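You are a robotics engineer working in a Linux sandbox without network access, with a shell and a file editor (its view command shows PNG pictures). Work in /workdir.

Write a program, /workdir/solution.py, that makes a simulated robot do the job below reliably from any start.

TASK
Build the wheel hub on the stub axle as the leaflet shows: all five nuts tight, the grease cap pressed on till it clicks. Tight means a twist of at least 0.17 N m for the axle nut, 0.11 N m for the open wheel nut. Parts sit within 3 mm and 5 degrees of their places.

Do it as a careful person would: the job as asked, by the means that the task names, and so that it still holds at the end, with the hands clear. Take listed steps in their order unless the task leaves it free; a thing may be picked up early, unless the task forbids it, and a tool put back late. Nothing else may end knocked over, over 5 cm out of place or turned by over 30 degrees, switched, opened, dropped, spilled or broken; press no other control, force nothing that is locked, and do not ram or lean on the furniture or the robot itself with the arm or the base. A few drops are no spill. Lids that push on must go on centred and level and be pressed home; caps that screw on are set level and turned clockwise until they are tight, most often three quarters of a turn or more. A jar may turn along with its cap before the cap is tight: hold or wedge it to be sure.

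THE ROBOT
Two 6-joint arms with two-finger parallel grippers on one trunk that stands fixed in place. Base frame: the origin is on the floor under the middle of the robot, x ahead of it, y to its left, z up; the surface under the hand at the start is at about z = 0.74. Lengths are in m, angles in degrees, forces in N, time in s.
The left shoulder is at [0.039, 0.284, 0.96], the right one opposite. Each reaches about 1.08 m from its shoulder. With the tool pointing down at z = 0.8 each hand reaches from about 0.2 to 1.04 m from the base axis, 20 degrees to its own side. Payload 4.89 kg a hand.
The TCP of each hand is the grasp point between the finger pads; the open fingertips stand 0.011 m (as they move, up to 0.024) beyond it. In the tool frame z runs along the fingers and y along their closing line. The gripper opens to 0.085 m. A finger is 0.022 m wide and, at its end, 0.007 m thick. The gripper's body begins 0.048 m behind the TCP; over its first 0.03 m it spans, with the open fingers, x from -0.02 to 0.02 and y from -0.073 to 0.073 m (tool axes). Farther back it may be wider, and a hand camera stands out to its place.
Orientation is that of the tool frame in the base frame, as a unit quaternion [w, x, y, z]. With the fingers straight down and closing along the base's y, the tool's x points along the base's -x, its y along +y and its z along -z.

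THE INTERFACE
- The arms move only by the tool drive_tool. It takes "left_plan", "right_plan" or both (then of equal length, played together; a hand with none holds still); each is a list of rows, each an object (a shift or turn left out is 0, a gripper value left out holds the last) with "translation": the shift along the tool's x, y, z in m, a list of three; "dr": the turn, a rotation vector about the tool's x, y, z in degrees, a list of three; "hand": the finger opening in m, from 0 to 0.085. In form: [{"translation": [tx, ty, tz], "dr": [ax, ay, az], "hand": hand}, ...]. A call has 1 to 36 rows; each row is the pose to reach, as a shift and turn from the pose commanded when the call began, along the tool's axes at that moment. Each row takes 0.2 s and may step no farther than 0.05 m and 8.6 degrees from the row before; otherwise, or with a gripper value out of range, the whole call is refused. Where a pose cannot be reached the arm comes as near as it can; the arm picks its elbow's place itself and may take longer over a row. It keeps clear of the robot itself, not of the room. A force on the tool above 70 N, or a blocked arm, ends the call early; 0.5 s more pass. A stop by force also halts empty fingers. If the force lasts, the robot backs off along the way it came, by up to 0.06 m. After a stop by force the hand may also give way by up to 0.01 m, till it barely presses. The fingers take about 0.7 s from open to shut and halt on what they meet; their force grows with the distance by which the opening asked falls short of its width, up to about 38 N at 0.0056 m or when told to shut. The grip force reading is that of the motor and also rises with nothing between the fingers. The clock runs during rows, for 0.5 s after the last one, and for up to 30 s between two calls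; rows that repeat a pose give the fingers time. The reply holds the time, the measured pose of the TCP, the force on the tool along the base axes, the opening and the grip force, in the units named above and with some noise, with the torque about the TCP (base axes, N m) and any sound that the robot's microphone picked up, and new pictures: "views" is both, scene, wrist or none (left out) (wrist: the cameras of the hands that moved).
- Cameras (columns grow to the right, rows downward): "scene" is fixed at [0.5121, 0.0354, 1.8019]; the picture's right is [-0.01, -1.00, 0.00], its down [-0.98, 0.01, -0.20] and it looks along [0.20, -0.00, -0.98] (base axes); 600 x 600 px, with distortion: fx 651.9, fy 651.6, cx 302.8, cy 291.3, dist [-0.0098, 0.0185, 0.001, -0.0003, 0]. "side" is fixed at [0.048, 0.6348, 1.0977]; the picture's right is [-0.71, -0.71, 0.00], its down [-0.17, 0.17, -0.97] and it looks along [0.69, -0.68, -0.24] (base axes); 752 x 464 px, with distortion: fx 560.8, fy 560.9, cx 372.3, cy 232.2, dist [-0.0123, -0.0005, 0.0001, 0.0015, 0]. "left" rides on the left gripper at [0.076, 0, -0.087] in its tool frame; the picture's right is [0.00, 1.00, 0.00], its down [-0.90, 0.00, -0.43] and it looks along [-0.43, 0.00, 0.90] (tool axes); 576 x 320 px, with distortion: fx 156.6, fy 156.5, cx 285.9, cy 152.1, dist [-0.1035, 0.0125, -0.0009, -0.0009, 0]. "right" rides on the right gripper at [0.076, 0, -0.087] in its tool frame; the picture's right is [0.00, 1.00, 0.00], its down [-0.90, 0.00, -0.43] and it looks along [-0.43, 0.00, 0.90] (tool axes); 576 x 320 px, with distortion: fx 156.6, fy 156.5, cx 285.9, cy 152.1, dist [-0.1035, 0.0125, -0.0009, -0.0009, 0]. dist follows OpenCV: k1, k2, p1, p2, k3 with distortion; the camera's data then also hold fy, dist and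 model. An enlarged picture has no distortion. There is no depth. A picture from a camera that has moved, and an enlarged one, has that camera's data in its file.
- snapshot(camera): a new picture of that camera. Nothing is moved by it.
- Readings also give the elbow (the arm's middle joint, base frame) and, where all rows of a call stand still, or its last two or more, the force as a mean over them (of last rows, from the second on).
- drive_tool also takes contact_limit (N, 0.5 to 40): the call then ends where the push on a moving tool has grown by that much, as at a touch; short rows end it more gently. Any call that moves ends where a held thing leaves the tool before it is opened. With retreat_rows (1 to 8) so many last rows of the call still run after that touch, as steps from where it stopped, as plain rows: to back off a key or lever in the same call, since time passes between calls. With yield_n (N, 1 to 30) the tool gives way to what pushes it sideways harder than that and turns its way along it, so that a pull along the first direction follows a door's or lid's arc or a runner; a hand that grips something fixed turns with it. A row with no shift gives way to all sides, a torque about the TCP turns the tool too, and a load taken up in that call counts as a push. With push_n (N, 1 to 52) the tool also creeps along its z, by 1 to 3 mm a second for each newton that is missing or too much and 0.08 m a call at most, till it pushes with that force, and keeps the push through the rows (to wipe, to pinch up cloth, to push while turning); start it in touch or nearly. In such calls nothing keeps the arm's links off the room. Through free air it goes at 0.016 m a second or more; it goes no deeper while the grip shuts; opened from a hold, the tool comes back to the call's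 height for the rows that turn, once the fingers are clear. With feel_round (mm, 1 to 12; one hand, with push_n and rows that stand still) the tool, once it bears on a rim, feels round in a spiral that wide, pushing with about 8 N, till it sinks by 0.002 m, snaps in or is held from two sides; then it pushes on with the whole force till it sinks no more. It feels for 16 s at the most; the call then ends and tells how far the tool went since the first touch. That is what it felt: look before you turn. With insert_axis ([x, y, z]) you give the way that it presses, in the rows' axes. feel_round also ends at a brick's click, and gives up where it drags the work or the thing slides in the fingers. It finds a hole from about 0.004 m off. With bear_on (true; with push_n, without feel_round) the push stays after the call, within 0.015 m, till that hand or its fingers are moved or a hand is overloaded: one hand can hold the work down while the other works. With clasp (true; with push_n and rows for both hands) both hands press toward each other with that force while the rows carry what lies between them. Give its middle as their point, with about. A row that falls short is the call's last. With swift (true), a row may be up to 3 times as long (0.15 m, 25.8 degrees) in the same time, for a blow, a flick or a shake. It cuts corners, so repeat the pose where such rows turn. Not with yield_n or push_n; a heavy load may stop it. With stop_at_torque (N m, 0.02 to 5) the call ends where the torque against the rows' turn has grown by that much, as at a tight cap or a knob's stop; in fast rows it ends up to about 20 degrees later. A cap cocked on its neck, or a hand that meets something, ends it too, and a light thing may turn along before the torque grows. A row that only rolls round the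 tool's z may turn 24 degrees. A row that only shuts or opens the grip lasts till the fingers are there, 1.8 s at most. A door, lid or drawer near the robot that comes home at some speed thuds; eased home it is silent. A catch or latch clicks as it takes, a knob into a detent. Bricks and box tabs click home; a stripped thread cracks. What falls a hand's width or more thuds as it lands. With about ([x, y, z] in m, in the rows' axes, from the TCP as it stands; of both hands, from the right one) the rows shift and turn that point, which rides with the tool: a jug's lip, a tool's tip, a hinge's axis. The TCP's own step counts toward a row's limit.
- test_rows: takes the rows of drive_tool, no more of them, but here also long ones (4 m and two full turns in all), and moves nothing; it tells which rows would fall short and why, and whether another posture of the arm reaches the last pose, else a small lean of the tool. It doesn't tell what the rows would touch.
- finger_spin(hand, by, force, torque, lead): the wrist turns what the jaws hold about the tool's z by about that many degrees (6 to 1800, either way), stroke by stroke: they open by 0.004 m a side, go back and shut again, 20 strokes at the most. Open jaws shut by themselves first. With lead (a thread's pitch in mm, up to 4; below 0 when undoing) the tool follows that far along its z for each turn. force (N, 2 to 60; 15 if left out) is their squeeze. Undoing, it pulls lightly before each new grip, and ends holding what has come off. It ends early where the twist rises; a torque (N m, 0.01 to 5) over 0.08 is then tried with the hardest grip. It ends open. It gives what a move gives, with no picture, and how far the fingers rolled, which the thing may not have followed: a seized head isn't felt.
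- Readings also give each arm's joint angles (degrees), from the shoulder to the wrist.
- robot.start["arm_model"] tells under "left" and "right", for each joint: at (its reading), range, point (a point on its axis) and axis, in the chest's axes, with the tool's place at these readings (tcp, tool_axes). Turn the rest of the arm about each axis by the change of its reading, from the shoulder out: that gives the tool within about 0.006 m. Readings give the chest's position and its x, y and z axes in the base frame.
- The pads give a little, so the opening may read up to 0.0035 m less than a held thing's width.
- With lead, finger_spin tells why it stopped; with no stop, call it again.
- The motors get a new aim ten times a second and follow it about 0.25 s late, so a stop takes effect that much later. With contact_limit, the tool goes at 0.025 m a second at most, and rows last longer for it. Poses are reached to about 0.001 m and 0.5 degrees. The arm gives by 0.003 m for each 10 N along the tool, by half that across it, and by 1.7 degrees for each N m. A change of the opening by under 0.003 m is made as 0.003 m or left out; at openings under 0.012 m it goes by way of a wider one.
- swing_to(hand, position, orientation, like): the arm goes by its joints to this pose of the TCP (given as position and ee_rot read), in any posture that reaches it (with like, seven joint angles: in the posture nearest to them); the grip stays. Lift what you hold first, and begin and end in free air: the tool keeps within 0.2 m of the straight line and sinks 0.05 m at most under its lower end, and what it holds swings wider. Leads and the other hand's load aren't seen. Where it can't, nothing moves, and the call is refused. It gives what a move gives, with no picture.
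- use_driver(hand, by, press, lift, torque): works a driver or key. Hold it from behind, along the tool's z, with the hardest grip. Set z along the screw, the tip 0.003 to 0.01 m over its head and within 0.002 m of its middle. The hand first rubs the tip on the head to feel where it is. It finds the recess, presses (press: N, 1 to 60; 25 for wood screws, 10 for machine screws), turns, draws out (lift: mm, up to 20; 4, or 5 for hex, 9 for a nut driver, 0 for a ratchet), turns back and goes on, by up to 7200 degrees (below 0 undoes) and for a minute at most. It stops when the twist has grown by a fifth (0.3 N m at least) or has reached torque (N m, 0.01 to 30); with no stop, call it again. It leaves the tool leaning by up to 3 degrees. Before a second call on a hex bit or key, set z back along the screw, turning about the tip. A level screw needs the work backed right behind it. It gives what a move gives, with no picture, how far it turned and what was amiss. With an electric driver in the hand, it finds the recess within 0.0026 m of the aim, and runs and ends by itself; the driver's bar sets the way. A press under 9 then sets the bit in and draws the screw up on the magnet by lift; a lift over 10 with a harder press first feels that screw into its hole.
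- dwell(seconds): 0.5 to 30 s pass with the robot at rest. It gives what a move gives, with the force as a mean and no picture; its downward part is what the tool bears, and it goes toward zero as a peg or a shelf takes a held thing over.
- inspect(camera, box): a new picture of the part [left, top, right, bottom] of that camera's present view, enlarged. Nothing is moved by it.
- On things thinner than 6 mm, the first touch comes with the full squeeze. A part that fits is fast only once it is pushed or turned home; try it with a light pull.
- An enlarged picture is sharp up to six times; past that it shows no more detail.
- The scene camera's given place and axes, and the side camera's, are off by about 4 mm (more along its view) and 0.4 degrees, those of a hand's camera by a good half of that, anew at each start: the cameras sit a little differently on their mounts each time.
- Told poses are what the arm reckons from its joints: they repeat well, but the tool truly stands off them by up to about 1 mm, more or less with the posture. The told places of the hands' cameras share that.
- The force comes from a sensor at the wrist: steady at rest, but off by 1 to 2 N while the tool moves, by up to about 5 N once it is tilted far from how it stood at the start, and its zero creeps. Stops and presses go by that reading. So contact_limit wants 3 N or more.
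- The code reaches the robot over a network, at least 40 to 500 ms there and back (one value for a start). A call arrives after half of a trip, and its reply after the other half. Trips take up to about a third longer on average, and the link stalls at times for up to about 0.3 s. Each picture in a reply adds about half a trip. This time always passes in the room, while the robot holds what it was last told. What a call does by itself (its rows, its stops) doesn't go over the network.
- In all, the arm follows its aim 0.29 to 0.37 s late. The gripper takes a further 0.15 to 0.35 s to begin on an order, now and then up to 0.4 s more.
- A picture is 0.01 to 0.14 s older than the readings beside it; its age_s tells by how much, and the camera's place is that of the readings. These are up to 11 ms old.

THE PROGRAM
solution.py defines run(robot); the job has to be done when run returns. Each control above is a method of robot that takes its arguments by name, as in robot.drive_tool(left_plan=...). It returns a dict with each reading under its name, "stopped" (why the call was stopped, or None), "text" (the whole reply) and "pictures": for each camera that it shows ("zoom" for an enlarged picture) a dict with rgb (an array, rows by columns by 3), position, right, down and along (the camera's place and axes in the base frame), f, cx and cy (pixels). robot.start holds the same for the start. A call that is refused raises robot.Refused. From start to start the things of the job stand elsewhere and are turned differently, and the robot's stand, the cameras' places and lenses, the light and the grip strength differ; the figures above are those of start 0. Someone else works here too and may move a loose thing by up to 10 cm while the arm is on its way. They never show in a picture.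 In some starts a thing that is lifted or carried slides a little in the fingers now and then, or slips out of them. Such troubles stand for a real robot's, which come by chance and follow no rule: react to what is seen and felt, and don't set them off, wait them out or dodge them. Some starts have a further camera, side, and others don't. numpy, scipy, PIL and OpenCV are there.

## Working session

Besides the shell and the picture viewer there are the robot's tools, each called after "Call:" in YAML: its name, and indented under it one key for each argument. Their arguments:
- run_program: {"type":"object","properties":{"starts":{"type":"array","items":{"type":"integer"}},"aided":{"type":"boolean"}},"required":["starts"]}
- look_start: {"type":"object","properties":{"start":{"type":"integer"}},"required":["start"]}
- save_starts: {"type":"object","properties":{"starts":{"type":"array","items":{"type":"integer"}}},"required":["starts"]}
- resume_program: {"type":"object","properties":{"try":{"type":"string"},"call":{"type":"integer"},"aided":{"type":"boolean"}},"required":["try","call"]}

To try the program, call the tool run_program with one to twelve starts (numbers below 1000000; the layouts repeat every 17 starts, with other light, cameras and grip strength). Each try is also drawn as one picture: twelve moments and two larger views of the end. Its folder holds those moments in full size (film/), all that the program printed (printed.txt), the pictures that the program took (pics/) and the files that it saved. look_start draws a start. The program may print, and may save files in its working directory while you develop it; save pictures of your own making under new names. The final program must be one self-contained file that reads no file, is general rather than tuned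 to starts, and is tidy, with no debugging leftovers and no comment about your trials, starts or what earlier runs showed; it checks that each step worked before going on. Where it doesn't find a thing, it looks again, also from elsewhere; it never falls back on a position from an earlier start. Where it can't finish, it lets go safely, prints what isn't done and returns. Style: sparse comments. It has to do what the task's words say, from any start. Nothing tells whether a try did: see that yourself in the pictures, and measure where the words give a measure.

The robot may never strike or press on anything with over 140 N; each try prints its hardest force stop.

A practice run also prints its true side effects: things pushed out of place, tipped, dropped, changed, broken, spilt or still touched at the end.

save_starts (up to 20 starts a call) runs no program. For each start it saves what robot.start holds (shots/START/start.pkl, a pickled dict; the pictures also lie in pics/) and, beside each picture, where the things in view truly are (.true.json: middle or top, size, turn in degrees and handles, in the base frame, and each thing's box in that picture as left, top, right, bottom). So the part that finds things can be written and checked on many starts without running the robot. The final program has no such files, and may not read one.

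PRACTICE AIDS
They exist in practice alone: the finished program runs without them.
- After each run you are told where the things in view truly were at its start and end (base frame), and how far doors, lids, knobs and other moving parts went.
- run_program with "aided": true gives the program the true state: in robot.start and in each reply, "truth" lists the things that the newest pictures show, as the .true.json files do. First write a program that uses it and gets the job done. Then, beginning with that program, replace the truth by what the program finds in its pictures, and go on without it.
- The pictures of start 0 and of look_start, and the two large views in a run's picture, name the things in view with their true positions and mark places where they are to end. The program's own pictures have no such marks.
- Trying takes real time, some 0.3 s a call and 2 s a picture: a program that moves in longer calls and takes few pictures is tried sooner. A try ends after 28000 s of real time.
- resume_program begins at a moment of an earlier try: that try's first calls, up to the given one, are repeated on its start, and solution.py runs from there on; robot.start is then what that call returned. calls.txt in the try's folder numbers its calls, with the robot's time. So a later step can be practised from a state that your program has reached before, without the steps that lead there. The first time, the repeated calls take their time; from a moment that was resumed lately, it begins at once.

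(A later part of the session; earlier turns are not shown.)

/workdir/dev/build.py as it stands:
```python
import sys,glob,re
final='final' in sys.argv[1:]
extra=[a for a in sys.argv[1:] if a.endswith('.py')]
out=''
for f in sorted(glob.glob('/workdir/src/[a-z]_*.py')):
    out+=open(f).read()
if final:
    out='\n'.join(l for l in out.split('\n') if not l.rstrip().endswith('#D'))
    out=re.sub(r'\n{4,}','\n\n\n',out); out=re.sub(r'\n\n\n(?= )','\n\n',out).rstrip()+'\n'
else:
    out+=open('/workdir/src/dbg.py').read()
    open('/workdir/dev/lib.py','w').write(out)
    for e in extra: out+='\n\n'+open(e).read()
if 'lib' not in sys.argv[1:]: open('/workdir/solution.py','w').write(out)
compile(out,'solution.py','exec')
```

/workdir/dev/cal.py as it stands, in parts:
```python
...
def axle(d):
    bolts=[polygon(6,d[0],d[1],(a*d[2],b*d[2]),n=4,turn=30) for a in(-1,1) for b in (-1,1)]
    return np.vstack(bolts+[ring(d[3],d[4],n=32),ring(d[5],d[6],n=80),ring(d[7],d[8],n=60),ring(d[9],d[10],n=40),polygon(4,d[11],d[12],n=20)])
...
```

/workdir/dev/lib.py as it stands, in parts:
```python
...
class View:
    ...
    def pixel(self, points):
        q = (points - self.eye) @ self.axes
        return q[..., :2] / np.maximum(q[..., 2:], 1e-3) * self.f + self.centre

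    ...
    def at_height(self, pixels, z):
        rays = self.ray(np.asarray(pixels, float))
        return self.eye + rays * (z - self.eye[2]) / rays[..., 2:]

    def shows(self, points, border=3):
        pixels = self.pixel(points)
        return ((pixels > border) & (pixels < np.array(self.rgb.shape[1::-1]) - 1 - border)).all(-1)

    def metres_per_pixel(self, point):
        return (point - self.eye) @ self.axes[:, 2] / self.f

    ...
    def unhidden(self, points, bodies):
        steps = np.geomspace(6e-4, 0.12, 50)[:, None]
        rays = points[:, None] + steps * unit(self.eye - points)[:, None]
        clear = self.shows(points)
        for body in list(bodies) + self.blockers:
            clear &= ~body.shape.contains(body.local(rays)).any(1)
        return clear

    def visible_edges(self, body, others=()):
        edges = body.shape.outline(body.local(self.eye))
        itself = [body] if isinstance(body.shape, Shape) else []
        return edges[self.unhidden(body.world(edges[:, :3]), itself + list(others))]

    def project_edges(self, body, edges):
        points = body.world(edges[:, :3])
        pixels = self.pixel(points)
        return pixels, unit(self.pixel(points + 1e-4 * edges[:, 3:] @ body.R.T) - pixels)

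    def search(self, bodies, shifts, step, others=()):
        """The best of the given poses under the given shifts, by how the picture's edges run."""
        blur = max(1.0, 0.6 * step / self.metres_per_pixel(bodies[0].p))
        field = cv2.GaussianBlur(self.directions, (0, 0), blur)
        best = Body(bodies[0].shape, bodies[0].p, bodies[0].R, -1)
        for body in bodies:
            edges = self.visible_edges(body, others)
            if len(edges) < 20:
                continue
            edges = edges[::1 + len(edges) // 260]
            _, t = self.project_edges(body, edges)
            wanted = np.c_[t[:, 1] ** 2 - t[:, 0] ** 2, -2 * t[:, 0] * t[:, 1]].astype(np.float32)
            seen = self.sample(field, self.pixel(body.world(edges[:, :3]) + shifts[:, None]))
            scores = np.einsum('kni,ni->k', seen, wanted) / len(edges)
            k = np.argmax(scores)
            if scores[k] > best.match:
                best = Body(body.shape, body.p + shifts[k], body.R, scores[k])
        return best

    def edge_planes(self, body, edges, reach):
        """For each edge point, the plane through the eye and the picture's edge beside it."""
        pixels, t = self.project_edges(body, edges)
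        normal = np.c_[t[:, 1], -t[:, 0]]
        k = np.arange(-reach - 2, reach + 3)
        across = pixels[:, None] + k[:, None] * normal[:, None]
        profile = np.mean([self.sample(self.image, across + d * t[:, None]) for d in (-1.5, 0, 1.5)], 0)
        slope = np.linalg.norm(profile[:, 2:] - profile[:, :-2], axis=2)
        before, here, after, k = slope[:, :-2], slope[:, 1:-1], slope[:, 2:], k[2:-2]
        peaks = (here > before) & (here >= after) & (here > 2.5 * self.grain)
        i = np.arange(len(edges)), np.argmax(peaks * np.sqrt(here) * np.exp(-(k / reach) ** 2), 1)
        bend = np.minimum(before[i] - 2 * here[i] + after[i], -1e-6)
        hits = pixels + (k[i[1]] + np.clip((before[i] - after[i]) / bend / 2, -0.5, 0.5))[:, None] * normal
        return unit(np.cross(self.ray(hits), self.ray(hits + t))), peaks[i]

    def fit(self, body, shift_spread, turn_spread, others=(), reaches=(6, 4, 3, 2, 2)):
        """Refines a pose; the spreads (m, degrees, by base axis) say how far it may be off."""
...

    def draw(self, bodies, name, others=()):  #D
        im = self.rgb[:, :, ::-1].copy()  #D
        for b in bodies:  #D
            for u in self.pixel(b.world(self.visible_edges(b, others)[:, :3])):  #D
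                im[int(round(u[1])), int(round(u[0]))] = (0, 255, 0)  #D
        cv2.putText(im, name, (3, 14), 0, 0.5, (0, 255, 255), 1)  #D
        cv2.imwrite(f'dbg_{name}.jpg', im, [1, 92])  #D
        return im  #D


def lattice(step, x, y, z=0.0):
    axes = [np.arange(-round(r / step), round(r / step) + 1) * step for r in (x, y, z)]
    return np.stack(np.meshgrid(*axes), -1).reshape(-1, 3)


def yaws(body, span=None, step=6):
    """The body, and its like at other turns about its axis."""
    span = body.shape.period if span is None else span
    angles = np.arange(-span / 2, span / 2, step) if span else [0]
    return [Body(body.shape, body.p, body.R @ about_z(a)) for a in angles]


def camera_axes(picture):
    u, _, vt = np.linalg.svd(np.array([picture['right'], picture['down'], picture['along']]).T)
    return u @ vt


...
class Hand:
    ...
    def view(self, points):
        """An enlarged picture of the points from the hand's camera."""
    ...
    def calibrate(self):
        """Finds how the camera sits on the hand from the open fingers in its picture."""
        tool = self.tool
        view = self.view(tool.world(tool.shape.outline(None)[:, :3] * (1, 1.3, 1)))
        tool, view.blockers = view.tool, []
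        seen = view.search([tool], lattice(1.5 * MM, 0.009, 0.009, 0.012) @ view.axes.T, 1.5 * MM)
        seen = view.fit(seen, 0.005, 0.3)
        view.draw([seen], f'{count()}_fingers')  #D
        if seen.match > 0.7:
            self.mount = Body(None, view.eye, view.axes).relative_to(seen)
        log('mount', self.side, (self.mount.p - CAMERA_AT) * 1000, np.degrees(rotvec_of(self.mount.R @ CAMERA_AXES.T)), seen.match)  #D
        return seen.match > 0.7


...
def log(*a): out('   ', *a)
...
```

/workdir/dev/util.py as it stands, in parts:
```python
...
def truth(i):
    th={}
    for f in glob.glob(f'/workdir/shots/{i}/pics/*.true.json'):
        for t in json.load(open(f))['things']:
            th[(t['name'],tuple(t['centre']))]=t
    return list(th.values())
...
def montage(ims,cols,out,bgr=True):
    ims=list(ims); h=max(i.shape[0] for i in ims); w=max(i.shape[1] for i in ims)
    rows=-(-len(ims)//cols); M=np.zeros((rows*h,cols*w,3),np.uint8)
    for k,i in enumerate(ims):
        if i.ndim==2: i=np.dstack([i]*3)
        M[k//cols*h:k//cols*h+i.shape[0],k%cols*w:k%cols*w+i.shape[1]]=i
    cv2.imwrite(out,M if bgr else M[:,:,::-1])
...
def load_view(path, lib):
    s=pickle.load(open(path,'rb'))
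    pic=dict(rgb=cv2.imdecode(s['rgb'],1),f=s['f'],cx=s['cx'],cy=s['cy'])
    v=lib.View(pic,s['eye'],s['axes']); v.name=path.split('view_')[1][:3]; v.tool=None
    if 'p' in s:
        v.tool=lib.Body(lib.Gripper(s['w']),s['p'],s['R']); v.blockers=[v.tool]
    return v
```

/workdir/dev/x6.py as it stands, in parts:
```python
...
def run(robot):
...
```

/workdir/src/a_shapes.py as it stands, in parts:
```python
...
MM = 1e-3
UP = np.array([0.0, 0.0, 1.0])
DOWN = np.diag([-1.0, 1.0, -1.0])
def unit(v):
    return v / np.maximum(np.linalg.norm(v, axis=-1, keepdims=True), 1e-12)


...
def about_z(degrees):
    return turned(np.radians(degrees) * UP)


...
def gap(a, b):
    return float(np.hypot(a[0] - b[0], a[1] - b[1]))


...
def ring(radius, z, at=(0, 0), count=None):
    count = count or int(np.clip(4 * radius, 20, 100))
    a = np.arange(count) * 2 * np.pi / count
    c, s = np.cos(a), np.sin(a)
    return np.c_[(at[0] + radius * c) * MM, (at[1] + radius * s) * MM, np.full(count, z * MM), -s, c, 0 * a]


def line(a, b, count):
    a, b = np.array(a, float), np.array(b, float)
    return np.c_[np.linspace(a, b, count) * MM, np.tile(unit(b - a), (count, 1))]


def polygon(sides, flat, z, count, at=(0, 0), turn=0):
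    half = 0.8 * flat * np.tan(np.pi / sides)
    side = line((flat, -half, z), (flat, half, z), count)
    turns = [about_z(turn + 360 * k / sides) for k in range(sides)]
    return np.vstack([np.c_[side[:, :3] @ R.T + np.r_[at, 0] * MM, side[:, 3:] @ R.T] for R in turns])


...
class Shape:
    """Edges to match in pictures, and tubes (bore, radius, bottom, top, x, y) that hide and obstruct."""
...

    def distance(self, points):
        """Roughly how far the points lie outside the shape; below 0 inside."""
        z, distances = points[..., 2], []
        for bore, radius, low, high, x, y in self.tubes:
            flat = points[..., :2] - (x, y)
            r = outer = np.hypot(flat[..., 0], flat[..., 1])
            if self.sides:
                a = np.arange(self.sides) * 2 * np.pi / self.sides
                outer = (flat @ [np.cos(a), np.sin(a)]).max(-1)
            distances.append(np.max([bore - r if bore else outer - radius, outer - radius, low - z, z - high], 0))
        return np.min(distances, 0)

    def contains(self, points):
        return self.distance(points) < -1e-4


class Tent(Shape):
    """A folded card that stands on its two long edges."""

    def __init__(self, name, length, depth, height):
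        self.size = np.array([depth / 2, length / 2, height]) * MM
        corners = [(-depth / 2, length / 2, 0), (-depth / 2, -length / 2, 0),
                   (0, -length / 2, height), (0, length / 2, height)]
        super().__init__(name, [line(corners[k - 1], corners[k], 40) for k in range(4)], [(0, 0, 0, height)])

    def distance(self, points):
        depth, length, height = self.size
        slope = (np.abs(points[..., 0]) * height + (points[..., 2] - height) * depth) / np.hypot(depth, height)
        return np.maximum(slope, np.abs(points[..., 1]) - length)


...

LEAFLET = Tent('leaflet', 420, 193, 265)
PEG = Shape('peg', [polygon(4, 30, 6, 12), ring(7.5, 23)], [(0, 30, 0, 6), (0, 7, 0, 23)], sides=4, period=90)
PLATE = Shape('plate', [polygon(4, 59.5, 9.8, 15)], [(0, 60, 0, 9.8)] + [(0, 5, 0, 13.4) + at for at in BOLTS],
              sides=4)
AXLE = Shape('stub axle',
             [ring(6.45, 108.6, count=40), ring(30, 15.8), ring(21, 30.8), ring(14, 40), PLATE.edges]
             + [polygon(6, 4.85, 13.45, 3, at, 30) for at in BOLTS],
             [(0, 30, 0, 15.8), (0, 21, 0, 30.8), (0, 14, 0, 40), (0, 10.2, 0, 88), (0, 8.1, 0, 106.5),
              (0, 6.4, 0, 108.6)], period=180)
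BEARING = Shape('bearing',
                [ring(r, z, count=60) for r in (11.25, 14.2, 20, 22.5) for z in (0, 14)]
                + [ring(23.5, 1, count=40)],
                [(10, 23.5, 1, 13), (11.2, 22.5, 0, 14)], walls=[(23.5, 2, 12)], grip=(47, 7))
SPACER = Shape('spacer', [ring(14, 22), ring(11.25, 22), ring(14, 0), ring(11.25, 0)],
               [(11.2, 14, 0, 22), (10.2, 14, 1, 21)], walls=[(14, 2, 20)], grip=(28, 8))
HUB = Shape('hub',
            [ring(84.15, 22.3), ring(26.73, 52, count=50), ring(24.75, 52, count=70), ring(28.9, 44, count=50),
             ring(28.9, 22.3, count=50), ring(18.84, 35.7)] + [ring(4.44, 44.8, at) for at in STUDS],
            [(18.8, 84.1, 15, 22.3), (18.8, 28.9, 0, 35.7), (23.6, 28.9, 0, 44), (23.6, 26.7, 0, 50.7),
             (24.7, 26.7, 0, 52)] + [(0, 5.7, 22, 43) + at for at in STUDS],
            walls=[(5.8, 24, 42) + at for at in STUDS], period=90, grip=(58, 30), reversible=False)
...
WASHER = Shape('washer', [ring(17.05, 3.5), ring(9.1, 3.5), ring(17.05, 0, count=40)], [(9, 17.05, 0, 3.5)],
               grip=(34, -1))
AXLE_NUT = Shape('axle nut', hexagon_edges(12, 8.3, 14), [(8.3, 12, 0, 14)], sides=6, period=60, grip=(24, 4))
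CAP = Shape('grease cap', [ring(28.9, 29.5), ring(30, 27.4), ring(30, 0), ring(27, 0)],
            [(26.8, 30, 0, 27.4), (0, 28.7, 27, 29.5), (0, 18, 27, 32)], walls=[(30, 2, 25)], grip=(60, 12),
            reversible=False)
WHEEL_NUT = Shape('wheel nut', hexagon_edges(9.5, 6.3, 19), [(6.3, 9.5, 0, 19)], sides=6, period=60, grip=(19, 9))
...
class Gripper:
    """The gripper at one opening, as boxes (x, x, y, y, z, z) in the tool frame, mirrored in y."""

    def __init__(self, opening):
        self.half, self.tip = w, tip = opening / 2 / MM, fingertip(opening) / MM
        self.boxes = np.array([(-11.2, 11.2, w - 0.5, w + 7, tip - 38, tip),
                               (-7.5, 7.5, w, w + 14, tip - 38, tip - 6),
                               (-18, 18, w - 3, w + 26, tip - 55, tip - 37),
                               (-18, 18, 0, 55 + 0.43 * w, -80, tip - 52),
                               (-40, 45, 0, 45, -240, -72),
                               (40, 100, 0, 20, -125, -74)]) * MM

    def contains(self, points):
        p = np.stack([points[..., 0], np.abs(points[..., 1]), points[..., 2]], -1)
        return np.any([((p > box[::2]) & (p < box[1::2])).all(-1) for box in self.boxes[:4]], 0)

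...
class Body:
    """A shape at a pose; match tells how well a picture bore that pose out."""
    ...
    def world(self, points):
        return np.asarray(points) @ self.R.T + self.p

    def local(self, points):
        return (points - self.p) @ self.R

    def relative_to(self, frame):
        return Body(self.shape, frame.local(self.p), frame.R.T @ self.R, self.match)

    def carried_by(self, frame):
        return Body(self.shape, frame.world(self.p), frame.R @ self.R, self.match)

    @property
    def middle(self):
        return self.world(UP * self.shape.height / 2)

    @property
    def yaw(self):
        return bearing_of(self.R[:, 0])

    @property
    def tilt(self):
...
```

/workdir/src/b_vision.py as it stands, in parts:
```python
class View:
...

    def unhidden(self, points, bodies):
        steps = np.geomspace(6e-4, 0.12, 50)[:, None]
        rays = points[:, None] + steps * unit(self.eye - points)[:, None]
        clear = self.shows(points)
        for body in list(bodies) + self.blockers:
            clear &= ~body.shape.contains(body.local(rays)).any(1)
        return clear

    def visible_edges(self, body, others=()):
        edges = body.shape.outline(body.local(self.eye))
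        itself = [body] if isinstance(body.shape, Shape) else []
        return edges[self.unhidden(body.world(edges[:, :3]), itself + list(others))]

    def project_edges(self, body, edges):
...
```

View /tmp/a.png

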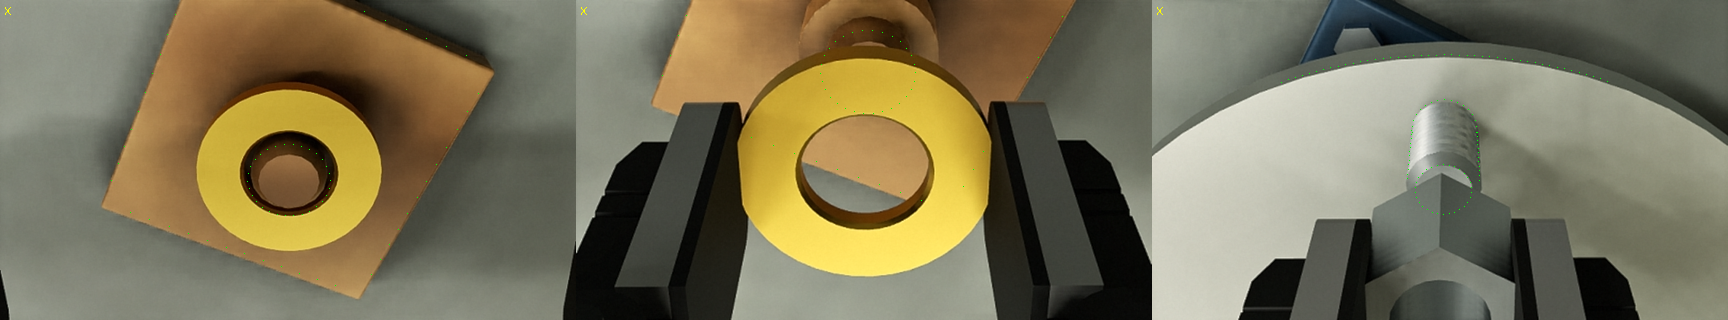

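```bash
cd /workdir; python3 - <<'EOF'
s=open('src/a_shapes.py').read()
s=s.replace("PEG = Shape('peg', [polygon(4, 30, 6, 12), ring(7.5, 23)], [(0, 30, 0, 6), (0, 7, 0, 23)], sides=4, period=90)",
"PEG = Shape('peg', [polygon(4, 30, 8, 16)], [(0, 30, 0, 8), (0, 11, 0, 17), (0, 6, 0, 23)], sides=4, period=90)")
open('src/a_shapes.py','w').write(s)
s=open('src/b_vision.py').read()
a=s.index('    def search('); b=s.index('    def edge_planes(')
s=s[:a]+'''    def search(self, poses, shifts, step, others=(), count=1):
        """The best few of the given poses under the given shifts, by how the picture's edges run."""
        blur = max(1.0, 0.6 * step / self.metres_per_pixel(poses[0].p))
        field = cv2.GaussianBlur(self.directions, (0, 0), blur)
        scores = np.zeros((len(poses), len(shifts)))
        moves = (shifts @ self.axes).astype(np.float32)
        for i, body in enumerate(poses):
            edges = self.visible_edges(body, others)
            if len(edges) < 20:
                continue
            edges = edges[::1 + len(edges) // (260 if len(shifts) * len(poses) < 30000 else 110)]
            _, t = self.project_edges(body, edges)
            wanted = np.c_[t[:, 1] ** 2 - t[:, 0] ** 2, -2 * t[:, 0] * t[:, 1]].astype(np.float32).ravel()
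            points = ((body.world(edges[:, :3]) - self.eye) @ self.axes).astype(np.float32)
            for k in range(0, len(shifts), 4000):
                x, y, z = (points[:, j] + moves[k:k + 4000, j, None] for j in range(3))
                scale = np.float32(self.f) / np.maximum(z, 1e-3)
                seen = cv2.remap(field, x * scale + float(self.centre[0]), y * scale + float(self.centre[1]),
                                 cv2.INTER_LINEAR)
                scores[i, k:k + 4000] = seen.reshape(len(x), -1) @ wanted / len(edges)
        which, scores, best = scores.argmax(0), scores.max(0), []
        while len(best) < count and (not best or scores.max() > 0.12):
            k = np.argmax(scores)
            body = poses[which[k]]
            best.append(Body(body.shape, body.p + shifts[k], body.R, scores[k]))
            scores[np.linalg.norm(shifts - shifts[k], axis=1) < 0.01] = 0
        return best

    def busy(self, points, radius):
        """Which of the points have edges near them in the picture."""
        size = 1 + 2 * int(radius / self.metres_per_pixel(points[len(points) // 2]))
        density = cv2.blur(np.hypot(*self.directions.transpose(2, 0, 1)), (size, size))
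        u, v = np.clip(self.pixel(points), 0, np.array(density.shape[::-1]) - 1).astype(int).T
        return self.shows(points) & (density[v, u] > max(2 * np.median(density), 4 / size).clip(0, 0.15))

'''+s[b:]
s=s.replace("max(2 * np.median(density), 4 / size).clip(0, 0.15)","np.clip(1.5 * np.median(density), 0.08, 0.2)")
s=s.replace('''def yaws(body, span=None, step=6):''','''def yaws(body, span=None, step=7.5):''')
s+='''

def tile_boxes(lens, pixels):
    """Overlapping boxes that show all the pixels three times enlarged."""
    size = np.array(lens['rgb'].shape[1::-1], float)
    pixels = pixels[((pixels > 0) & (pixels < size)).all(1)]
    if not len(pixels):
        return []
    span, high = size / 3, pixels.max(0)
    low = np.minimum(pixels.min(0), size - span)
    counts = np.maximum(1, np.ceil((high - low - span) / (0.75 * span)) + 1).astype(int)
    lefts, tops = (np.linspace(low[i], max(low[i], high[i] - span[i]), counts[i]) for i in (0, 1))
    corners = [np.array([u, v]) for u in lefts for v in tops]
    return [[int(v) for v in np.r_[c, c + span]] for c in corners
            if (np.abs(pixels - c - span / 2) < 0.4 * span).all(1).any()]
'''
open('src/b_vision.py','w').write(s)
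s=open('src/c_hand.py').read()
s=s.replace("@ view.axes.T, 1.5 * MM)","@ view.axes.T, 1.5 * MM)[0]")
open('src/c_hand.py','w').write(s)
EOF
python3 dev/build.py lib
cat > dev/scan.py <<'EOF'
import sys,time; sys.path.insert(0,'/workdir/dev')
from util import *
import lib
from lib import *
TABLE=0.74
NAMES = {'bearing':'sealed bearing','spacer':'spacer tube','hub':'wheel hub','washer':'thrust washer','axle nut':'axle nut','grease cap':'grease cap','wheel nut':'open wheel nut','peg':'washer peg','leaflet':'leaflet'}
def scan(view, poses, places, step, others, count):
    middle = view.at_height(np.array(view.rgb.shape[1::-1]) / 2, TABLE)
    poses = [Body(b.shape, b.p + middle, b.R) for b in poses]
    if not len(places): return []
    found = view.search(poses, places - middle, step, count=count)
    out=[]
    for b in found:
        f = view.fit(b, (0.003, 0.003, 0.002), (0.5, 0.5, 6), others); f.score=b.match; out.append(f)
    return out
def big(v, shape, poses, step, area):
    return scan(v, poses, area, step, [], 3)
for s in map(int,sys.argv[1:]):
    T=pickle.load(open(f'runs/012_start{s}/truth.pkl','rb'))
    vs=[load_view(f,lib) for f in sorted(glob.glob(f'runs/012_start{s}/view_*.pkl'))[2:]]
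    w=vs[0]; t0=time.time()
    def err(b):
        c=[gap(t['centre'],b.p) for t in T if t['name']==NAMES.get(b.shape.name)]
        return round(min(c)*1000) if c else None
    area=lattice(0.004,0.35,0.5)+(0.78,0.05,TABLE)
    O=np.zeros(3)
    print('start',s)
    for shape,poses,step,ar in [(AXLE,yaws(Body(AXLE,O),90,6),0.004,area[w.busy(area,0.03)]),(HUB,yaws(Body(HUB,O),90,10),0.004,area[w.busy(area,0.03)]),
          (LEAFLET,yaws(Body(LEAFLET,(0,0,0)),60,2),0.008,lattice(0.008,0.25,0.4)+(1.08,0.1,TABLE))]:
        t0=time.time(); r=big(w,shape,poses,step,ar)
        print('  ',shape.name,len(ar),f'{time.time()-t0:.1f}s',[(round(b.score,2),round(b.match,2),err(b),round(b.yaw)) for b in r], r[0].p.round(3) if shape is AXLE else '')
EOF
python3 dev/scan.py 17 18 19 20 21 22 23 24 25 26 27 28 | sed 's/np.float64//g'
```

```text
start 17
   stub axle 15781 0.4s [((0.43), 0.92, None, 0), ((0.39), 0.5, None, 5), ((0.35), 0.52, None, 44)] [0.73 0.1  0.74]
   hub 15781 0.4s [((0.45), 0.55, 14, -5), ((0.32), 0.33, 12, -24), ((0.32), 0.57, 256, -45)] 
   leaflet 6363 0.3s [((0.36), 0.69, 17, 17), ((0.3), 0.53, 26, 15), ((0.29), 0.68, 18, 18)] 
start 18
   stub axle 15387 0.4s [((0.54), 0.92, None, -1), ((0.38), 0.56, None, 32), ((0.38), 0.4, None, -40)] [0.82 0.1  0.74]
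   hub 15387 0.4s [((0.45), 0.86, 7, 16), ((0.33), 0.3, 444, -28), ((0.32), 0.55, 17, 10)] 
   leaflet 6363 0.3s [((0.31), 0.47, None, 17), ((0.29), 0.58, None, 14), ((0.28), 0.51, None, 17)] 
start 19
   stub axle 18729 0.5s [((0.52), 0.91, None, 0), ((0.42), 0.55, None, 23), ((0.39), 0.41, None, -16)] [0.77 0.14 0.74]
   hub 18729 0.4s [((0.47), 0.81, 9, 26), ((0.38), 0.46, 430, 8), ((0.35), 0.57, 20, 27)] 
   leaflet 6363 0.3s [((0.37), 0.51, 13, -15), ((0.33), 0.66, 8, -12), ((0.33), 0.54, 44, -10)] 
start 20
   stub axle 16897 0.4s [((0.46), 0.91, None, 0), ((0.4), 0.49, None, -2), ((0.4), 0.44, None, -8)] [0.72 0.2  0.74]
   hub 16897 0.4s [((0.45), 0.55, 6, -5), ((0.35), 0.61, 257, -46), ((0.34), 0.38, 6, 1)] 
   leaflet 6363 0.3s [((0.36), 0.64, 2, -16), ((0.31), 0.46, 12, -18), ((0.28), 0.61, 7, -18)] 
start 21
   stub axle 19790 0.5s [((0.48), 0.91, None, 0), ((0.39), 0.51, None, -12), ((0.38), 0.38, None, -12)] [0.67 0.1  0.74]
   hub 19790 0.4s [((0.43), 0.69, 3, -3), ((0.32), 0.61, 14, -6), ((0.32), 0.39, 529, -38)] 
   leaflet 6363 0.3s [((0.33), 0.59, 7, -2), ((0.28), 0.61, 13, -6), ((0.28), 0.53, 16, -2)] 
start 22
   stub axle 17772 0.4s [((0.46), 0.89, None, 0), ((0.38), 0.45, None, 35), ((0.36), 0.42, None, 36)] [0.72 0.14 0.74]
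   hub 17772 0.4s [((0.43), 0.82, 13, -11), ((0.32), 0.45, 280, -1), ((0.3), 0.57, 24, -10)] 
   leaflet 6363 0.2s [((0.3), 0.65, 13, -3), ((0.27), 0.44, 23, -8), ((0.27), 0.62, 9, -1)] 
start 23
   stub axle 15935 0.4s [((0.51), 0.92, None, 0), ((0.41), 0.46, None, -14), ((0.41), 0.42, None, 35)] [0.81 0.15 0.74]
   hub 15935 0.4s [((0.48), 0.83, 10, -25), ((0.37), 0.37, 385, -44), ((0.36), 0.48, 17, -16)] 
   leaflet 6363 0.3s [((0.3), 0.6, None, -6), ((0.29), 0.5, None, -7), ((0.26), 0.55, None, -7)] 
start 24
   stub axle 18958 0.4s [((0.51), 0.91, None, 0), ((0.41), 0.55, None, -32), ((0.4), 0.4, None, -3)] [0.72 0.1  0.74]
   hub 18958 0.4s [((0.53), 0.8, 5, -46), ((0.33), 0.58, 249, -45), ((0.32), 0.4, 200, -45)] 
   leaflet 6363 0.2s [((0.36), 0.68, 2, -13), ((0.32), 0.53, 54, -13), ((0.31), 0.54, 72, -6)] 
start 25
   stub axle 19158 0.5s [((0.53), 0.88, None, 0), ((0.42), 0.53, None, -6), ((0.38), 0.38, None, -30)] [0.82 0.25 0.74]
   hub 19158 0.4s [((0.49), 0.83, 1, -32), ((0.35), 0.5, 428, 14), ((0.33), 0.41, 12, 44)] 
   leaflet 6363 0.2s [((0.41), 0.65, None, 6), ((0.38), 0.44, None, 5), ((0.32), 0.59, None, 4)] 
start 26
   stub axle 16801 0.4s [((0.49), 0.91, None, 0), ((0.42), 0.55, None, 6), ((0.39), 0.49, None, 34)] [0.72 0.1  0.74]
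   hub 16801 0.4s [((0.44), 0.55, 2, -5), ((0.36), 0.58, 10, -41), ((0.35), 0.51, 374, 26)] 
   leaflet 6363 0.3s [((0.37), 0.7, 1, -5), ((0.32), 0.74, 2, -5), ((0.32), 0.59, 10, -7)] 
start 27
   stub axle 19082 0.4s [((0.47), 0.88, None, 0), ((0.4), 0.43, None, -37), ((0.39), 0.45, None, 39)] [0.72 0.25 0.74]
   hub 19082 0.5s [((0.51), 0.83, 4, -40), ((0.32), 0.37, 371, -15), ((0.32), 0.56, 8, -40)] 
   leaflet 6363 0.3s [((0.41), 0.54, 7, -3), ((0.39), 0.64, 59, 0), ((0.39), 0.47, 67, 4)] 
start 28
   stub axle 17221 0.4s [((0.48), 0.82, None, 0), ((0.39), 0.45, None, -44), ((0.37), 0.55, None, 8)] [0.77 0.1  0.74]
   hub 17221 0.4s [((0.48), 0.8, 3, 22), ((0.3), 0.57, 7, 17), ((0.3), 0.4, 476, 39)] 
   leaflet 6363 0.3s [((0.37), 0.61, None, 6), ((0.34), 0.45, None, 4), ((0.33), 0.63, None, 6)] 
```

```bash
cd /workdir; cat > dev/scan2.py <<'EOF'
import sys,time,os; sys.path.insert(0,'/workdir/dev')
sys.argv=sys.argv[:1]
exec(open('/workdir/dev/scan.py').read().split('for s in map')[0])
ims=[]
for s in (17,18,26):
    w=load_view(f'/workdir/runs/012_start{s}/view_005.pkl',lib)
    area=lattice(0.004,0.35,0.5)+(0.78,0.05,TABLE); O=np.zeros(3)
    h=big(w,HUB,yaws(Body(HUB,O),90,10),0.004,area[w.busy(area,0.03)])[0]
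    h=w.search(yaws(h,90,3),lattice(0.0015,0.005,0.005),0.0015)[0]; h=w.fit(h,(0.003,0.003,0.01),(0.5,0.5,5)); print(h)
    l=big(w,LEAFLET,yaws(Body(LEAFLET,O),60,2),0.008,lattice(0.008,0.25,0.4)+(1.08,0.1,TABLE))[0]
    l=w.fit(l,0.01,(1,5,5)); print(l)
    os.chdir('/tmp'); ims.append(w.draw([h,l],'x'))
montage(ims,3,'/tmp/a.png')
EOF
python3 dev/scan2.py
```

```text
<hub [672.5 336.6 742. ] yaw 28.8 lean [ 0.1 -0.2] m 0.86>
<leaflet [1087.9   20.5  739.5] yaw 17.2 lean [-0.2 -0.6] m 0.71>
<hub [870.4 419.9 739. ] yaw 15.7 lean [-0.2 -0. ] m 0.85>
<leaflet [1167.8   51.   735.8] yaw 16.7 lean [-0.9 -1.1] m 0.60>
<hub [683.6 317.5 737.5] yaw -48.1 lean [-0.  0.] m 0.86>
<leaflet [1078.9  161.1  738. ] yaw -4.9 lean [-0.  -0.4] m 0.72>
```

View /tmp/a.png

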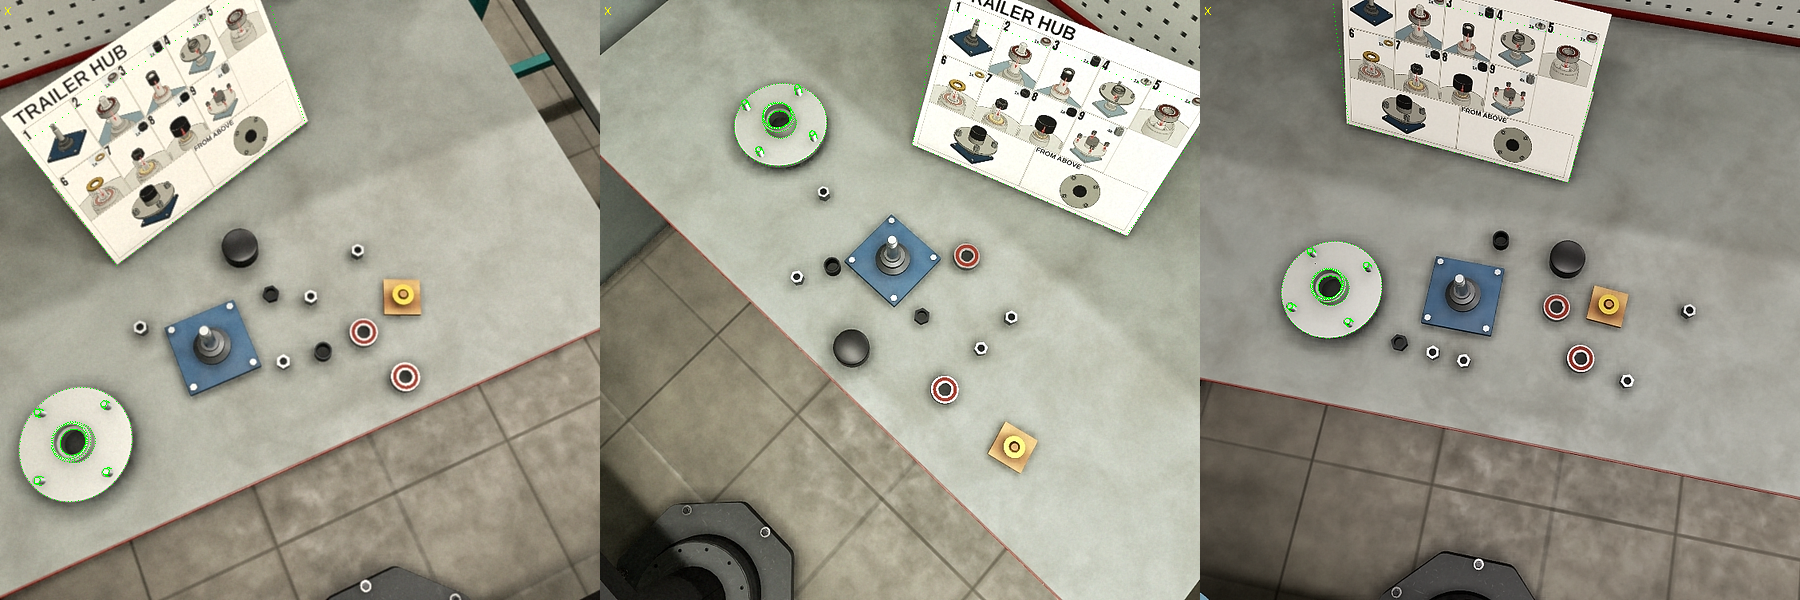

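```bash
cd /workdir; cat > dev/lf2.py <<'EOF'
import sys,time,os; sys.path.insert(0,'/workdir/dev')
sys.argv=sys.argv[:1]
exec(open('/workdir/dev/scan.py').read().split('for s in map')[0])
ws=[load_view(f'/workdir/runs/012_start{s}/view_005.pkl',lib) for s in (17,20,21,24,26,27)]
O=np.zeros(3)
L0=[big(w,LEAFLET,yaws(Body(LEAFLET,O),60,2),0.008,lattice(0.008,0.25,0.4)+(1.08,0.1,TABLE))[0] for w in ws]
for xt,zt in [(40,265),(50,265),(55,265),(60,265),(65,265),(70,265),(80,265),(45,270),(30,280),(15,285)]:
    c=[(-96.5,210,0),(-96.5,-210,0),(xt,-210,zt),(xt,210,zt)]
    S=Shape('l',[line(c[k-1],c[k],40) for k in range(4)],[(0,0,0,1)])
    print(xt,zt,[round(w.fit(Body(S,l.p,l.R),0.01,(0.5,0.5,5)).match,2) for w,l in zip(ws,L0)])
EOF
python3 dev/lf2.py
```

```text
40 265 [0.91, 0.82, 0.8, 0.85, 0.88, 0.79]
50 265 [0.99, 0.91, 0.98, 1.0, 0.96, 0.95]
55 265 [0.99, 0.84, 0.98, 1.0, 0.93, 0.81]
60 265 [0.87, 0.85, 0.78, 0.88, 0.95, 0.91]
65 265 [0.87, 0.86, 0.78, 0.82, 0.94, 0.92]
70 265 [0.83, 0.84, 0.75, 0.82, 0.95, 0.74]
80 265 [0.74, 0.74, 0.67, 0.74, 0.88, 0.86]
45 270 [1.0, 0.93, 0.98, 0.99, 0.97, 0.94]
30 280 [0.79, 0.7, 0.69, 0.74, 0.76, 0.68]
15 285 [0.71, 0.66, 0.57, 0.68, 0.72, 0.66]
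```

```bash
cd /workdir; python3 - <<'EOF'
s=open('src/a_shapes.py').read()
a=s.index('class Tent('); b=s.index('STUDS = ')
s=s[:a]+'''class Easel(Shape):
    """A card that leans back over its foot."""

    def __init__(self, name, length, depth, height, lean):
        self.size, self.lean = np.array([depth / 2, length / 2, height]) * MM, np.radians(lean)
        top = height * np.tan(self.lean) - depth / 2
        corners = [(-depth / 2, length / 2, 0), (-depth / 2, -length / 2, 0),
                   (top, -length / 2, height), (top, length / 2, height)]
        super().__init__(name, [line(corners[k - 1], corners[k], 40) for k in range(4)], [(0, 0, 0, height)])

    def distance(self, points):
        front = points[..., 2] * np.sin(self.lean) - (points[..., 0] + self.size[0]) * np.cos(self.lean)
        return np.maximum(front, (np.abs(points) - self.size).max(-1))


'''+s[b:]
s=s.replace("LEAFLET = Tent('leaflet', 420, 193, 265)","LEAFLET = Easel('leaflet', 420, 193, 265, 29.3)")
s=s.replace('''    @property
    def middle(self):''','''    def distance(self, points):
        return self.shape.distance(self.local(points))

    def shifted(self, by):
        return Body(self.shape, self.p + by, self.R, self.match)

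    def turned(self, R):
        """The body turned about its middle."""
        return Body(self.shape, self.middle + R @ (self.p - self.middle), R @ self.R, self.match)

    def resting_on(self, place):
        """The body as it is turned, with its middle over the place and its lowest edge at that height."""
        return self.shifted(place - np.r_[self.middle[:2], self.lowest])

    @property
    def lowest(self):
        return min(self.world(self.shape.edges[:, :3])[:, 2].min(), max(self.p[2], self.middle[2] - self.shape.height))

    @property
    def middle(self):''')
s=s.replace("""        return min(self.world(self.shape.edges[:, :3])[:, 2].min(), max(self.p[2], self.middle[2] - self.shape.height))""",
"""        _, radius, low, high, x, y = self.shape.tubes.T
        centres = [self.world(np.c_[x, y, z])[:, 2] for z in (low, high)]
        rims = np.min(centres) if self.shape.sides else np.min(centres - radius * np.hypot(*self.R[2, :2]))
        return min(rims, self.world(self.shape.edges[:, :3])[:, 2].min())""")
open('src/a_shapes.py','w').write(s)
s=open('src/b_vision.py').read()
s=s.replace("np.geomspace(6e-4, 0.12, 50)","np.geomspace(6e-4, 0.33, 56)")
s=s.replace('''    def draw(self''','''    def refine(self, body, margin, span, others=(), height_spread=0.002, lean_spread=0.3):
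        """Searches closely round a pose, and fits the best one."""
        step = max(0.6 * MM, margin / 15, self.metres_per_pixel(body.p))
        poses = yaws(body, min(span, body.shape.period), np.degrees(1.5 * step / body.shape.radius))
        best = self.search(poses, lattice(step, margin, margin), step, others)[0]
        return self.fit(best, (0.003, 0.003, height_spread), (lean_spread, lean_spread, 8), others)

    def draw(self''')
a=s.index('def yaws('); b=s.index('def camera_axes')
s=s[:a]+'''def yaws(body, span, step):
    """The body, and its like at other turns about its axis."""
    count = max(1, round(span / np.clip(step, 1.5, 8)))
    return [Body(body.shape, body.p, body.R @ about_z(span * ((k + 0.5) / count - 0.5))) for k in range(count)]


def standing(shape):
    return yaws(Body(shape, np.zeros(3)), shape.period, 8)


def toppled(shape):
    """The ways in which a part lies after a fall."""
    lying = Body(shape, np.zeros(3), turned((0, np.pi / 2, 0)))
    poses = [lying.turned(about_z(a)) for a in range(0, 180 if shape.reversible else 360, 10)]
    poses = poses if shape.height > shape.radius / 2 else []
    if not shape.reversible:
        poses.append(Body(shape, np.zeros(3), DOWN))
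    return [body.resting_on(np.zeros(3)) for body in poses]


'''+s[b:]
open('src/b_vision.py','w').write(s)
EOF
cat > src/d_bench.py <<'EOF'


TABLE = 0.74
AREA = np.array([0.78, 0.05, TABLE]), (0.36, 0.52)
SMALL_PARTS = (BEARING, SPACER, WASHER, AXLE_NUT, CAP, WHEEL_NUT)
SURE, DOUBTFUL = 0.72, 0.45


class Bench:
    """What is known to stand on the table."""

    def __init__(self):
        self.level = TABLE
        self.axle = self.leaflet = self.peg = None
        self.loose, self.fitted = [], []

    @property
    def hub(self):
        return next((b for b in self.fitted if b.shape is HUB), None)

    @property
    def fixtures(self):
        plate = self.axle and Body(PLATE, self.axle.p, self.axle.R)
        return [b for b in (self.axle, plate, self.leaflet, self.peg) if b] + self.fitted

    def around(self, part=None):
        return [b for b in self.fixtures + self.loose if b is not part]

    def ground(self, points):
        """The points, put on the table, the axle's plate or the fitted hub's flange."""
        z = np.full(len(points), self.level)
        if self.axle:
            flat = self.axle.local(points)[:, :2]
            z[np.abs(flat).max(1) < 0.06] += 9.8 * MM
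            if self.hub:
                z[np.hypot(*flat.T) < HUB.radius] = self.hub.p[2] + 22.3 * MM
        return np.c_[points[:, :2], z]

    def scan(self, view, poses, places, step, count):
        """Fits to the likeliest few of the poses, tried at all the places."""
        if not len(places) or not poses:
            return []
        middle = view.at_height(np.array(view.rgb.shape[1::-1]) / 2, self.level)
        peaks = view.search([b.shifted(middle) for b in poses], places - middle, step, count=count)
        others = [b for b in self.fixtures if b.shape is not poses[0].shape]
        return [view.refine(b, 1.2 * step, 90 if b.shape is HUB else 12, others, 0.004) for b in peaks]

    def find_large(self, view, shape, span, area=AREA):
        step = 0.004 if shape.radius < 0.1 else 0.008
        places = lattice(step, *area[1]) + area[0]
        found = self.scan(view, yaws(Body(shape, np.zeros(3)), span, np.degrees(step / shape.radius)),
                          places[view.shows(places, -150)], step, 4)
        best = max(found, key=lambda b: b.match, default=None)
        log('large', best, [round(b.match, 2) for b in found])  #D
        return best if best and best.match > 0.65 else None

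    def spot(self, view, poses):
        """What a picture shows of the given poses of small things, anywhere on the bench."""
        step = 0.002
        places = lattice(step, *AREA[1]) + AREA[0]
        places = self.ground(places[view.shows(places, 10)])
        places = places[view.busy(places, 0.02) | view.busy(places, 0.033)] if len(places) else places
        places = places[view.unhidden(places + 0.002 * UP, [self.leaflet] if self.leaflet else [])]
        found = [b for group in poses for b in self.scan(view, group, places, step, 6)]
        return [b for b in found if b.match > DOUBTFUL and view.shows(b.world(b.shape.edges[:, :3])).mean() > 0.9]

    def sorted_out(self, candidates, known=()):
        """The candidates, best first, without those that overlap a better one or a known thing."""
        kept = list(known)
        for body in sorted(candidates, key=lambda b: -b.match - 4 * b.shape.radius):
            rivals = [b for b in kept if {b.shape, body.shape} != {PEG, WASHER}]
            if all(gap(b.middle, body.middle) > 0.7 * max(b.shape.radius, body.shape.radius) + 0.006 for b in rivals):
                kept.append(body)
        return kept[len(known):]
EOF
python3 dev/build.py lib
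cat > dev/scan3.py <<'EOF'
import sys,time,os; sys.path.insert(0,'/workdir/dev')
from util import *
import lib
from lib import *
os.chdir('/tmp')
NAMES = {'bearing':'sealed bearing','spacer':'spacer tube','hub':'wheel hub','washer':'thrust washer','axle nut':'axle nut','grease cap':'grease cap','wheel nut':'open wheel nut','peg':'washer peg','leaflet':'leaflet'}
mode=sys.argv[1]
for s in map(int,sys.argv[2:]):
    T=pickle.load(open(f'/workdir/runs/012_start{s}/truth.pkl','rb'))
    vs=[load_view(f,lib) for f in sorted(glob.glob(f'/workdir/runs/012_start{s}/view_*.pkl'))[2:]]
    w=vs[0]; t0=time.time(); B=Bench()
    def err(b):
        c=[gap(t['centre'],b.middle) for t in T if t['name']==NAMES.get(b.shape.name)]
        return round(min(c)*1000) if c else None
    B.axle=B.find_large(w,AXLE,90); B.leaflet=B.find_large(w,LEAFLET,70,(np.array([1.1,0.1,TABLE]),(0.25,0.4))); hub=B.find_large(w,HUB,90)
    t1=time.time()
    c=[]
    for v in vs[1:]:
        if (v.tool is None)!=('s' in mode): continue
        c+=B.spot(v,[standing(sh) for sh in SMALL_PARTS+(PEG,)]+([toppled(sh) for sh in SMALL_PARTS] if 't' in mode else []))
    k=B.sorted_out(c,[hub])
    good=[b for b in k if err(b)<22 and b.tilt<20]; bad=[b for b in k if b not in good]
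    print(s,f'{t1-t0:.0f}+{time.time()-t1:.0f}s',[round(b.match,2) for b in (B.axle,B.leaflet,hub)],len(good),' '.join(f'{b.shape.name[:6]}:{b.match:.2f}' for b in good[-4:]),'| FALSE',len(bad),' '.join(f'{b.shape.name[:6]}{"T" if b.tilt>20 else ""}:{b.match:.2f}@{gap(b.p,B.axle.p):.2f}' for b in sorted(bad,key=lambda b:-b.match)[:4]),flush=True)
EOF
(python3 dev/scan3.py s 17 18 19 20 21 22 & python3 dev/scan3.py s 23 24 25 26 27 28; wait) 2>&1
```

```text
17 23+59s [0.92, 0.82, 0.86] 11 grease:0.83 bearin:0.84 bearin:0.83 axle n:0.87 | FALSE 13 grease:0.73@0.01 peg:0.69@0.04 peg:0.68@0.04 peg:0.60@0.05
23 23+69s [0.92, 0.99, 0.85] 11 spacer:0.93 wheel :0.93 bearin:0.81 bearin:0.78 | FALSE 11 grease:0.73@0.01 peg:0.70@0.04 peg:0.68@0.04 peg:0.67@0.04
18 22+62s [0.93, 1.0, 0.86] 11 wheel :0.94 wheel :0.92 bearin:0.79 bearin:0.78 | FALSE 13 grease:0.75@0.01 peg:0.64@0.04 peg:0.61@0.05 peg:0.60@0.04
24 16+75s [0.91, 1.0, 0.8] 11 wheel :0.95 wheel :0.90 bearin:0.83 bearin:0.81 | FALSE 20 peg:0.73@0.04 grease:0.73@0.01 peg:0.69@0.05 peg:0.68@0.04
19 22+82s [0.91, 0.95, 0.81] 11 wheel :0.94 axle n:0.91 bearin:0.81 bearin:0.80 | FALSE 19 grease:0.74@0.01 wheel :0.68@0.33 peg:0.68@0.04 wheel :0.66@0.22
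25 18+79s [0.88, 0.96, 0.82] 11 wheel :0.93 wheel :0.92 bearin:0.79 bearin:0.78 | FALSE 18 grease:0.71@0.01 peg:0.66@0.04 peg:0.63@0.05 peg:0.62@0.04
20 19+59s [0.91, 0.91, 0.83] 11 wheel :0.94 axle n:0.93 bearin:0.85 bearin:0.79 | FALSE 15 grease:0.77@0.01 peg:0.66@0.04 peg:0.65@0.04 peg:0.62@0.05
26 19+49s [0.92, 0.95, 0.86] 11 wheel :0.94 bearin:0.87 wheel :0.92 bearin:0.85 | FALSE 15 grease:0.78@0.01 peg:0.63@0.04 peg:0.63@0.04 peg:0.63@0.04
21 21+62s [0.91, 0.98, 0.81] 11 axle n:0.91 bearin:0.83 wheel :0.86 bearin:0.79 | FALSE 10 grease:0.70@0.01 peg:0.66@0.04 peg:0.64@0.04 peg:0.64@0.04
27 19+77s [0.88, 0.95, 0.83] 11 wheel :0.93 wheel :0.93 bearin:0.84 bearin:0.82 | FALSE 15 grease:0.70@0.01 peg:0.66@0.04 wheel :0.65@0.26 wheel :0.65@0.15
22 19+62s [0.91, 1.0, 0.83] 11 wheel :0.95 axle n:0.87 bearin:0.80 bearin:0.79 | FALSE 10 grease:0.70@0.01 peg:0.67@0.04 peg:0.66@0.04 peg:0.62@0.04
28 17+72s [0.81, 0.97, 0.82] 11 wheel :0.93 bearin:0.85 spacer:0.87 bearin:0.82 | FALSE 12 spacer:1.00@0.00 peg:0.67@0.05 peg:0.65@0.04 wheel :0.57@0.31
```

```bash
cd /workdir; python3 - <<'EOF'
s=open('src/a_shapes.py').read()
s=s.replace('''    def contains(self, points):
        return self.distance(points) < -1e-4
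''','''    def contains(self, points):
        inside = (np.abs(points) < (self.radius, self.radius, self.height)).all(-1)
        inside[inside] = self.distance(points[inside]) < -1e-4
        return inside
''')
open('src/a_shapes.py','w').write(s)
s=open('src/b_vision.py').read()
a=s.index('    def unhidden('); b=s.index('    def visible_edges')
s=s[:a]+'''    def unhidden(self, points, bodies):
        clear, sights = self.shows(points), unit(self.eye - points)
        for body in list(bodies) + self.blockers:
            size = np.hypot(body.shape.radius, body.shape.height)
            near = clear & (np.linalg.norm(np.cross(body.p - points, sights), axis=1) < size)
            if near.any():
                far = np.linalg.norm(body.p - points[near], axis=1).max() + size
                steps = np.geomspace(6e-4, min(far, 0.33), 40 if far < 0.1 else 56)[:, None]
                rays = body.local(points[near])[:, None] + steps * (sights[near] @ body.R)[:, None]
                clear[near] = ~body.shape.contains(rays).any(1)
        return clear

'''+s[b:]
open('src/b_vision.py','w').write(s)
s=open('src/a_shapes.py').read()
s=s.replace('''    """The gripper at one opening, as boxes (x, x, y, y, z, z) in the tool frame, mirrored in y."""
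''','''    """The gripper at one opening, as boxes (x, x, y, y, z, z) in the tool frame, mirrored in y."""

    radius = height = 0.08
''')
s=s.replace('''        p = np.stack([points[..., 0], np.abs(points[..., 1]), points[..., 2]], -1)
        return np.any([((p > box[::2]) & (p < box[1::2])).all(-1) for box in self.boxes[:4]], 0)''','''        inside = np.abs(points[..., 0]) < 0.018
        p = points[inside]
        p[:, 1] = np.abs(p[:, 1])
        inside[inside] = np.any([((p > box[::2]) & (p < box[1::2])).all(-1) for box in self.boxes[:4]], 0)
        return inside''')
open('src/a_shapes.py','w').write(s)
s=open('src/d_bench.py').read()
s=s.replace('''        others = [b for b in self.fixtures if b.shape is not poses[0].shape]
        return [view.refine(b, 1.2 * step, 90 if b.shape is HUB else 12, others, 0.004) for b in peaks]
''','''        others = [b for b in self.fixtures if b.shape is not poses[0].shape]
        return [view.refine(b, 1.2 * step, 90 if b.shape is HUB else 12, others, 0.004)
                for b in peaks if b.match > 0.15]
''')
s=s.replace('''        found = [b for group in poses for b in self.scan(view, group, places, step, 6)]
''','''        found = []
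        for group in filter(None, poses):
            room = min(group[0].shape.radius, 0.02 if group[0].tilt < 45 else 0.007) + 0.024
            free = np.hypot(*(places - self.axle.p)[:, :2].T) > room if self.axle else slice(None)
            found += self.scan(view, group, places[free], step, 6)
''')
s=s.replace("        if not len(places) or not poses:\n","        if not len(places):\n")
open('src/d_bench.py','w').write(s)
EOF
python3 dev/build.py lib; python3 -m cProfile -s tottime dev/scan3.py s 17 2>&1 | head -22 | cut -c1-200
```

```text
17 8+15s [0.93, 0.82, 0.85] 11 grease:0.83 bearin:0.84 bearin:0.83 axle n:0.87 | FALSE 12 peg:0.60@0.05 peg:0.59@0.04 peg:0.56@0.04 wheel :0.54@0.32
         5407262 function calls (5392579 primitive calls) in 25.202 seconds

   Ordered by: internal time

   ncalls  tottime  percall  cumtime  percall filename:lineno(function)
     9297    4.908    0.001    4.908    0.001 {remap}
   165026    2.876    0.000    2.876    0.000 {method 'reduce' of 'numpy.ufunc' objects}
     4975    2.065    0.000    2.949    0.001 lib.py:95(distance)
      521    1.780    0.003   14.297    0.027 lib.py:326(search)
     4021    1.534    0.000    8.782    0.002 lib.py:304(unhidden)
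    12516    1.415    0.000    1.415    0.000 lib.py:341(<genexpr>)
     6052    1.014    0.000    5.213    0.001 lib.py:107(contains)
      542    0.939    0.002    0.939    0.002 {GaussianBlur}
      413    0.438    0.001    7.819    0.019 lib.py:376(fit)
    24462    0.437    0.000    1.408    0.000 numeric.py:1556(cross)
     2056    0.410    0.000    1.350    0.001 lib.py:361(edge_planes)
    25316    0.379    0.000    0.495    0.000 _index_tricks_impl.py:344(__getitem__)
    12211    0.378    0.000    0.378    0.000 lib.py:280(pixel)
   146772    0.332    0.000    0.515    0.000 numeric.py:1420(normalize_axis_tuple)
     8224    0.279    0.000    0.919    0.000 lib.py:19(rotvec_of)
       21    0.254    0.012    0.832    0.040 lib.py:270(__init__)
```

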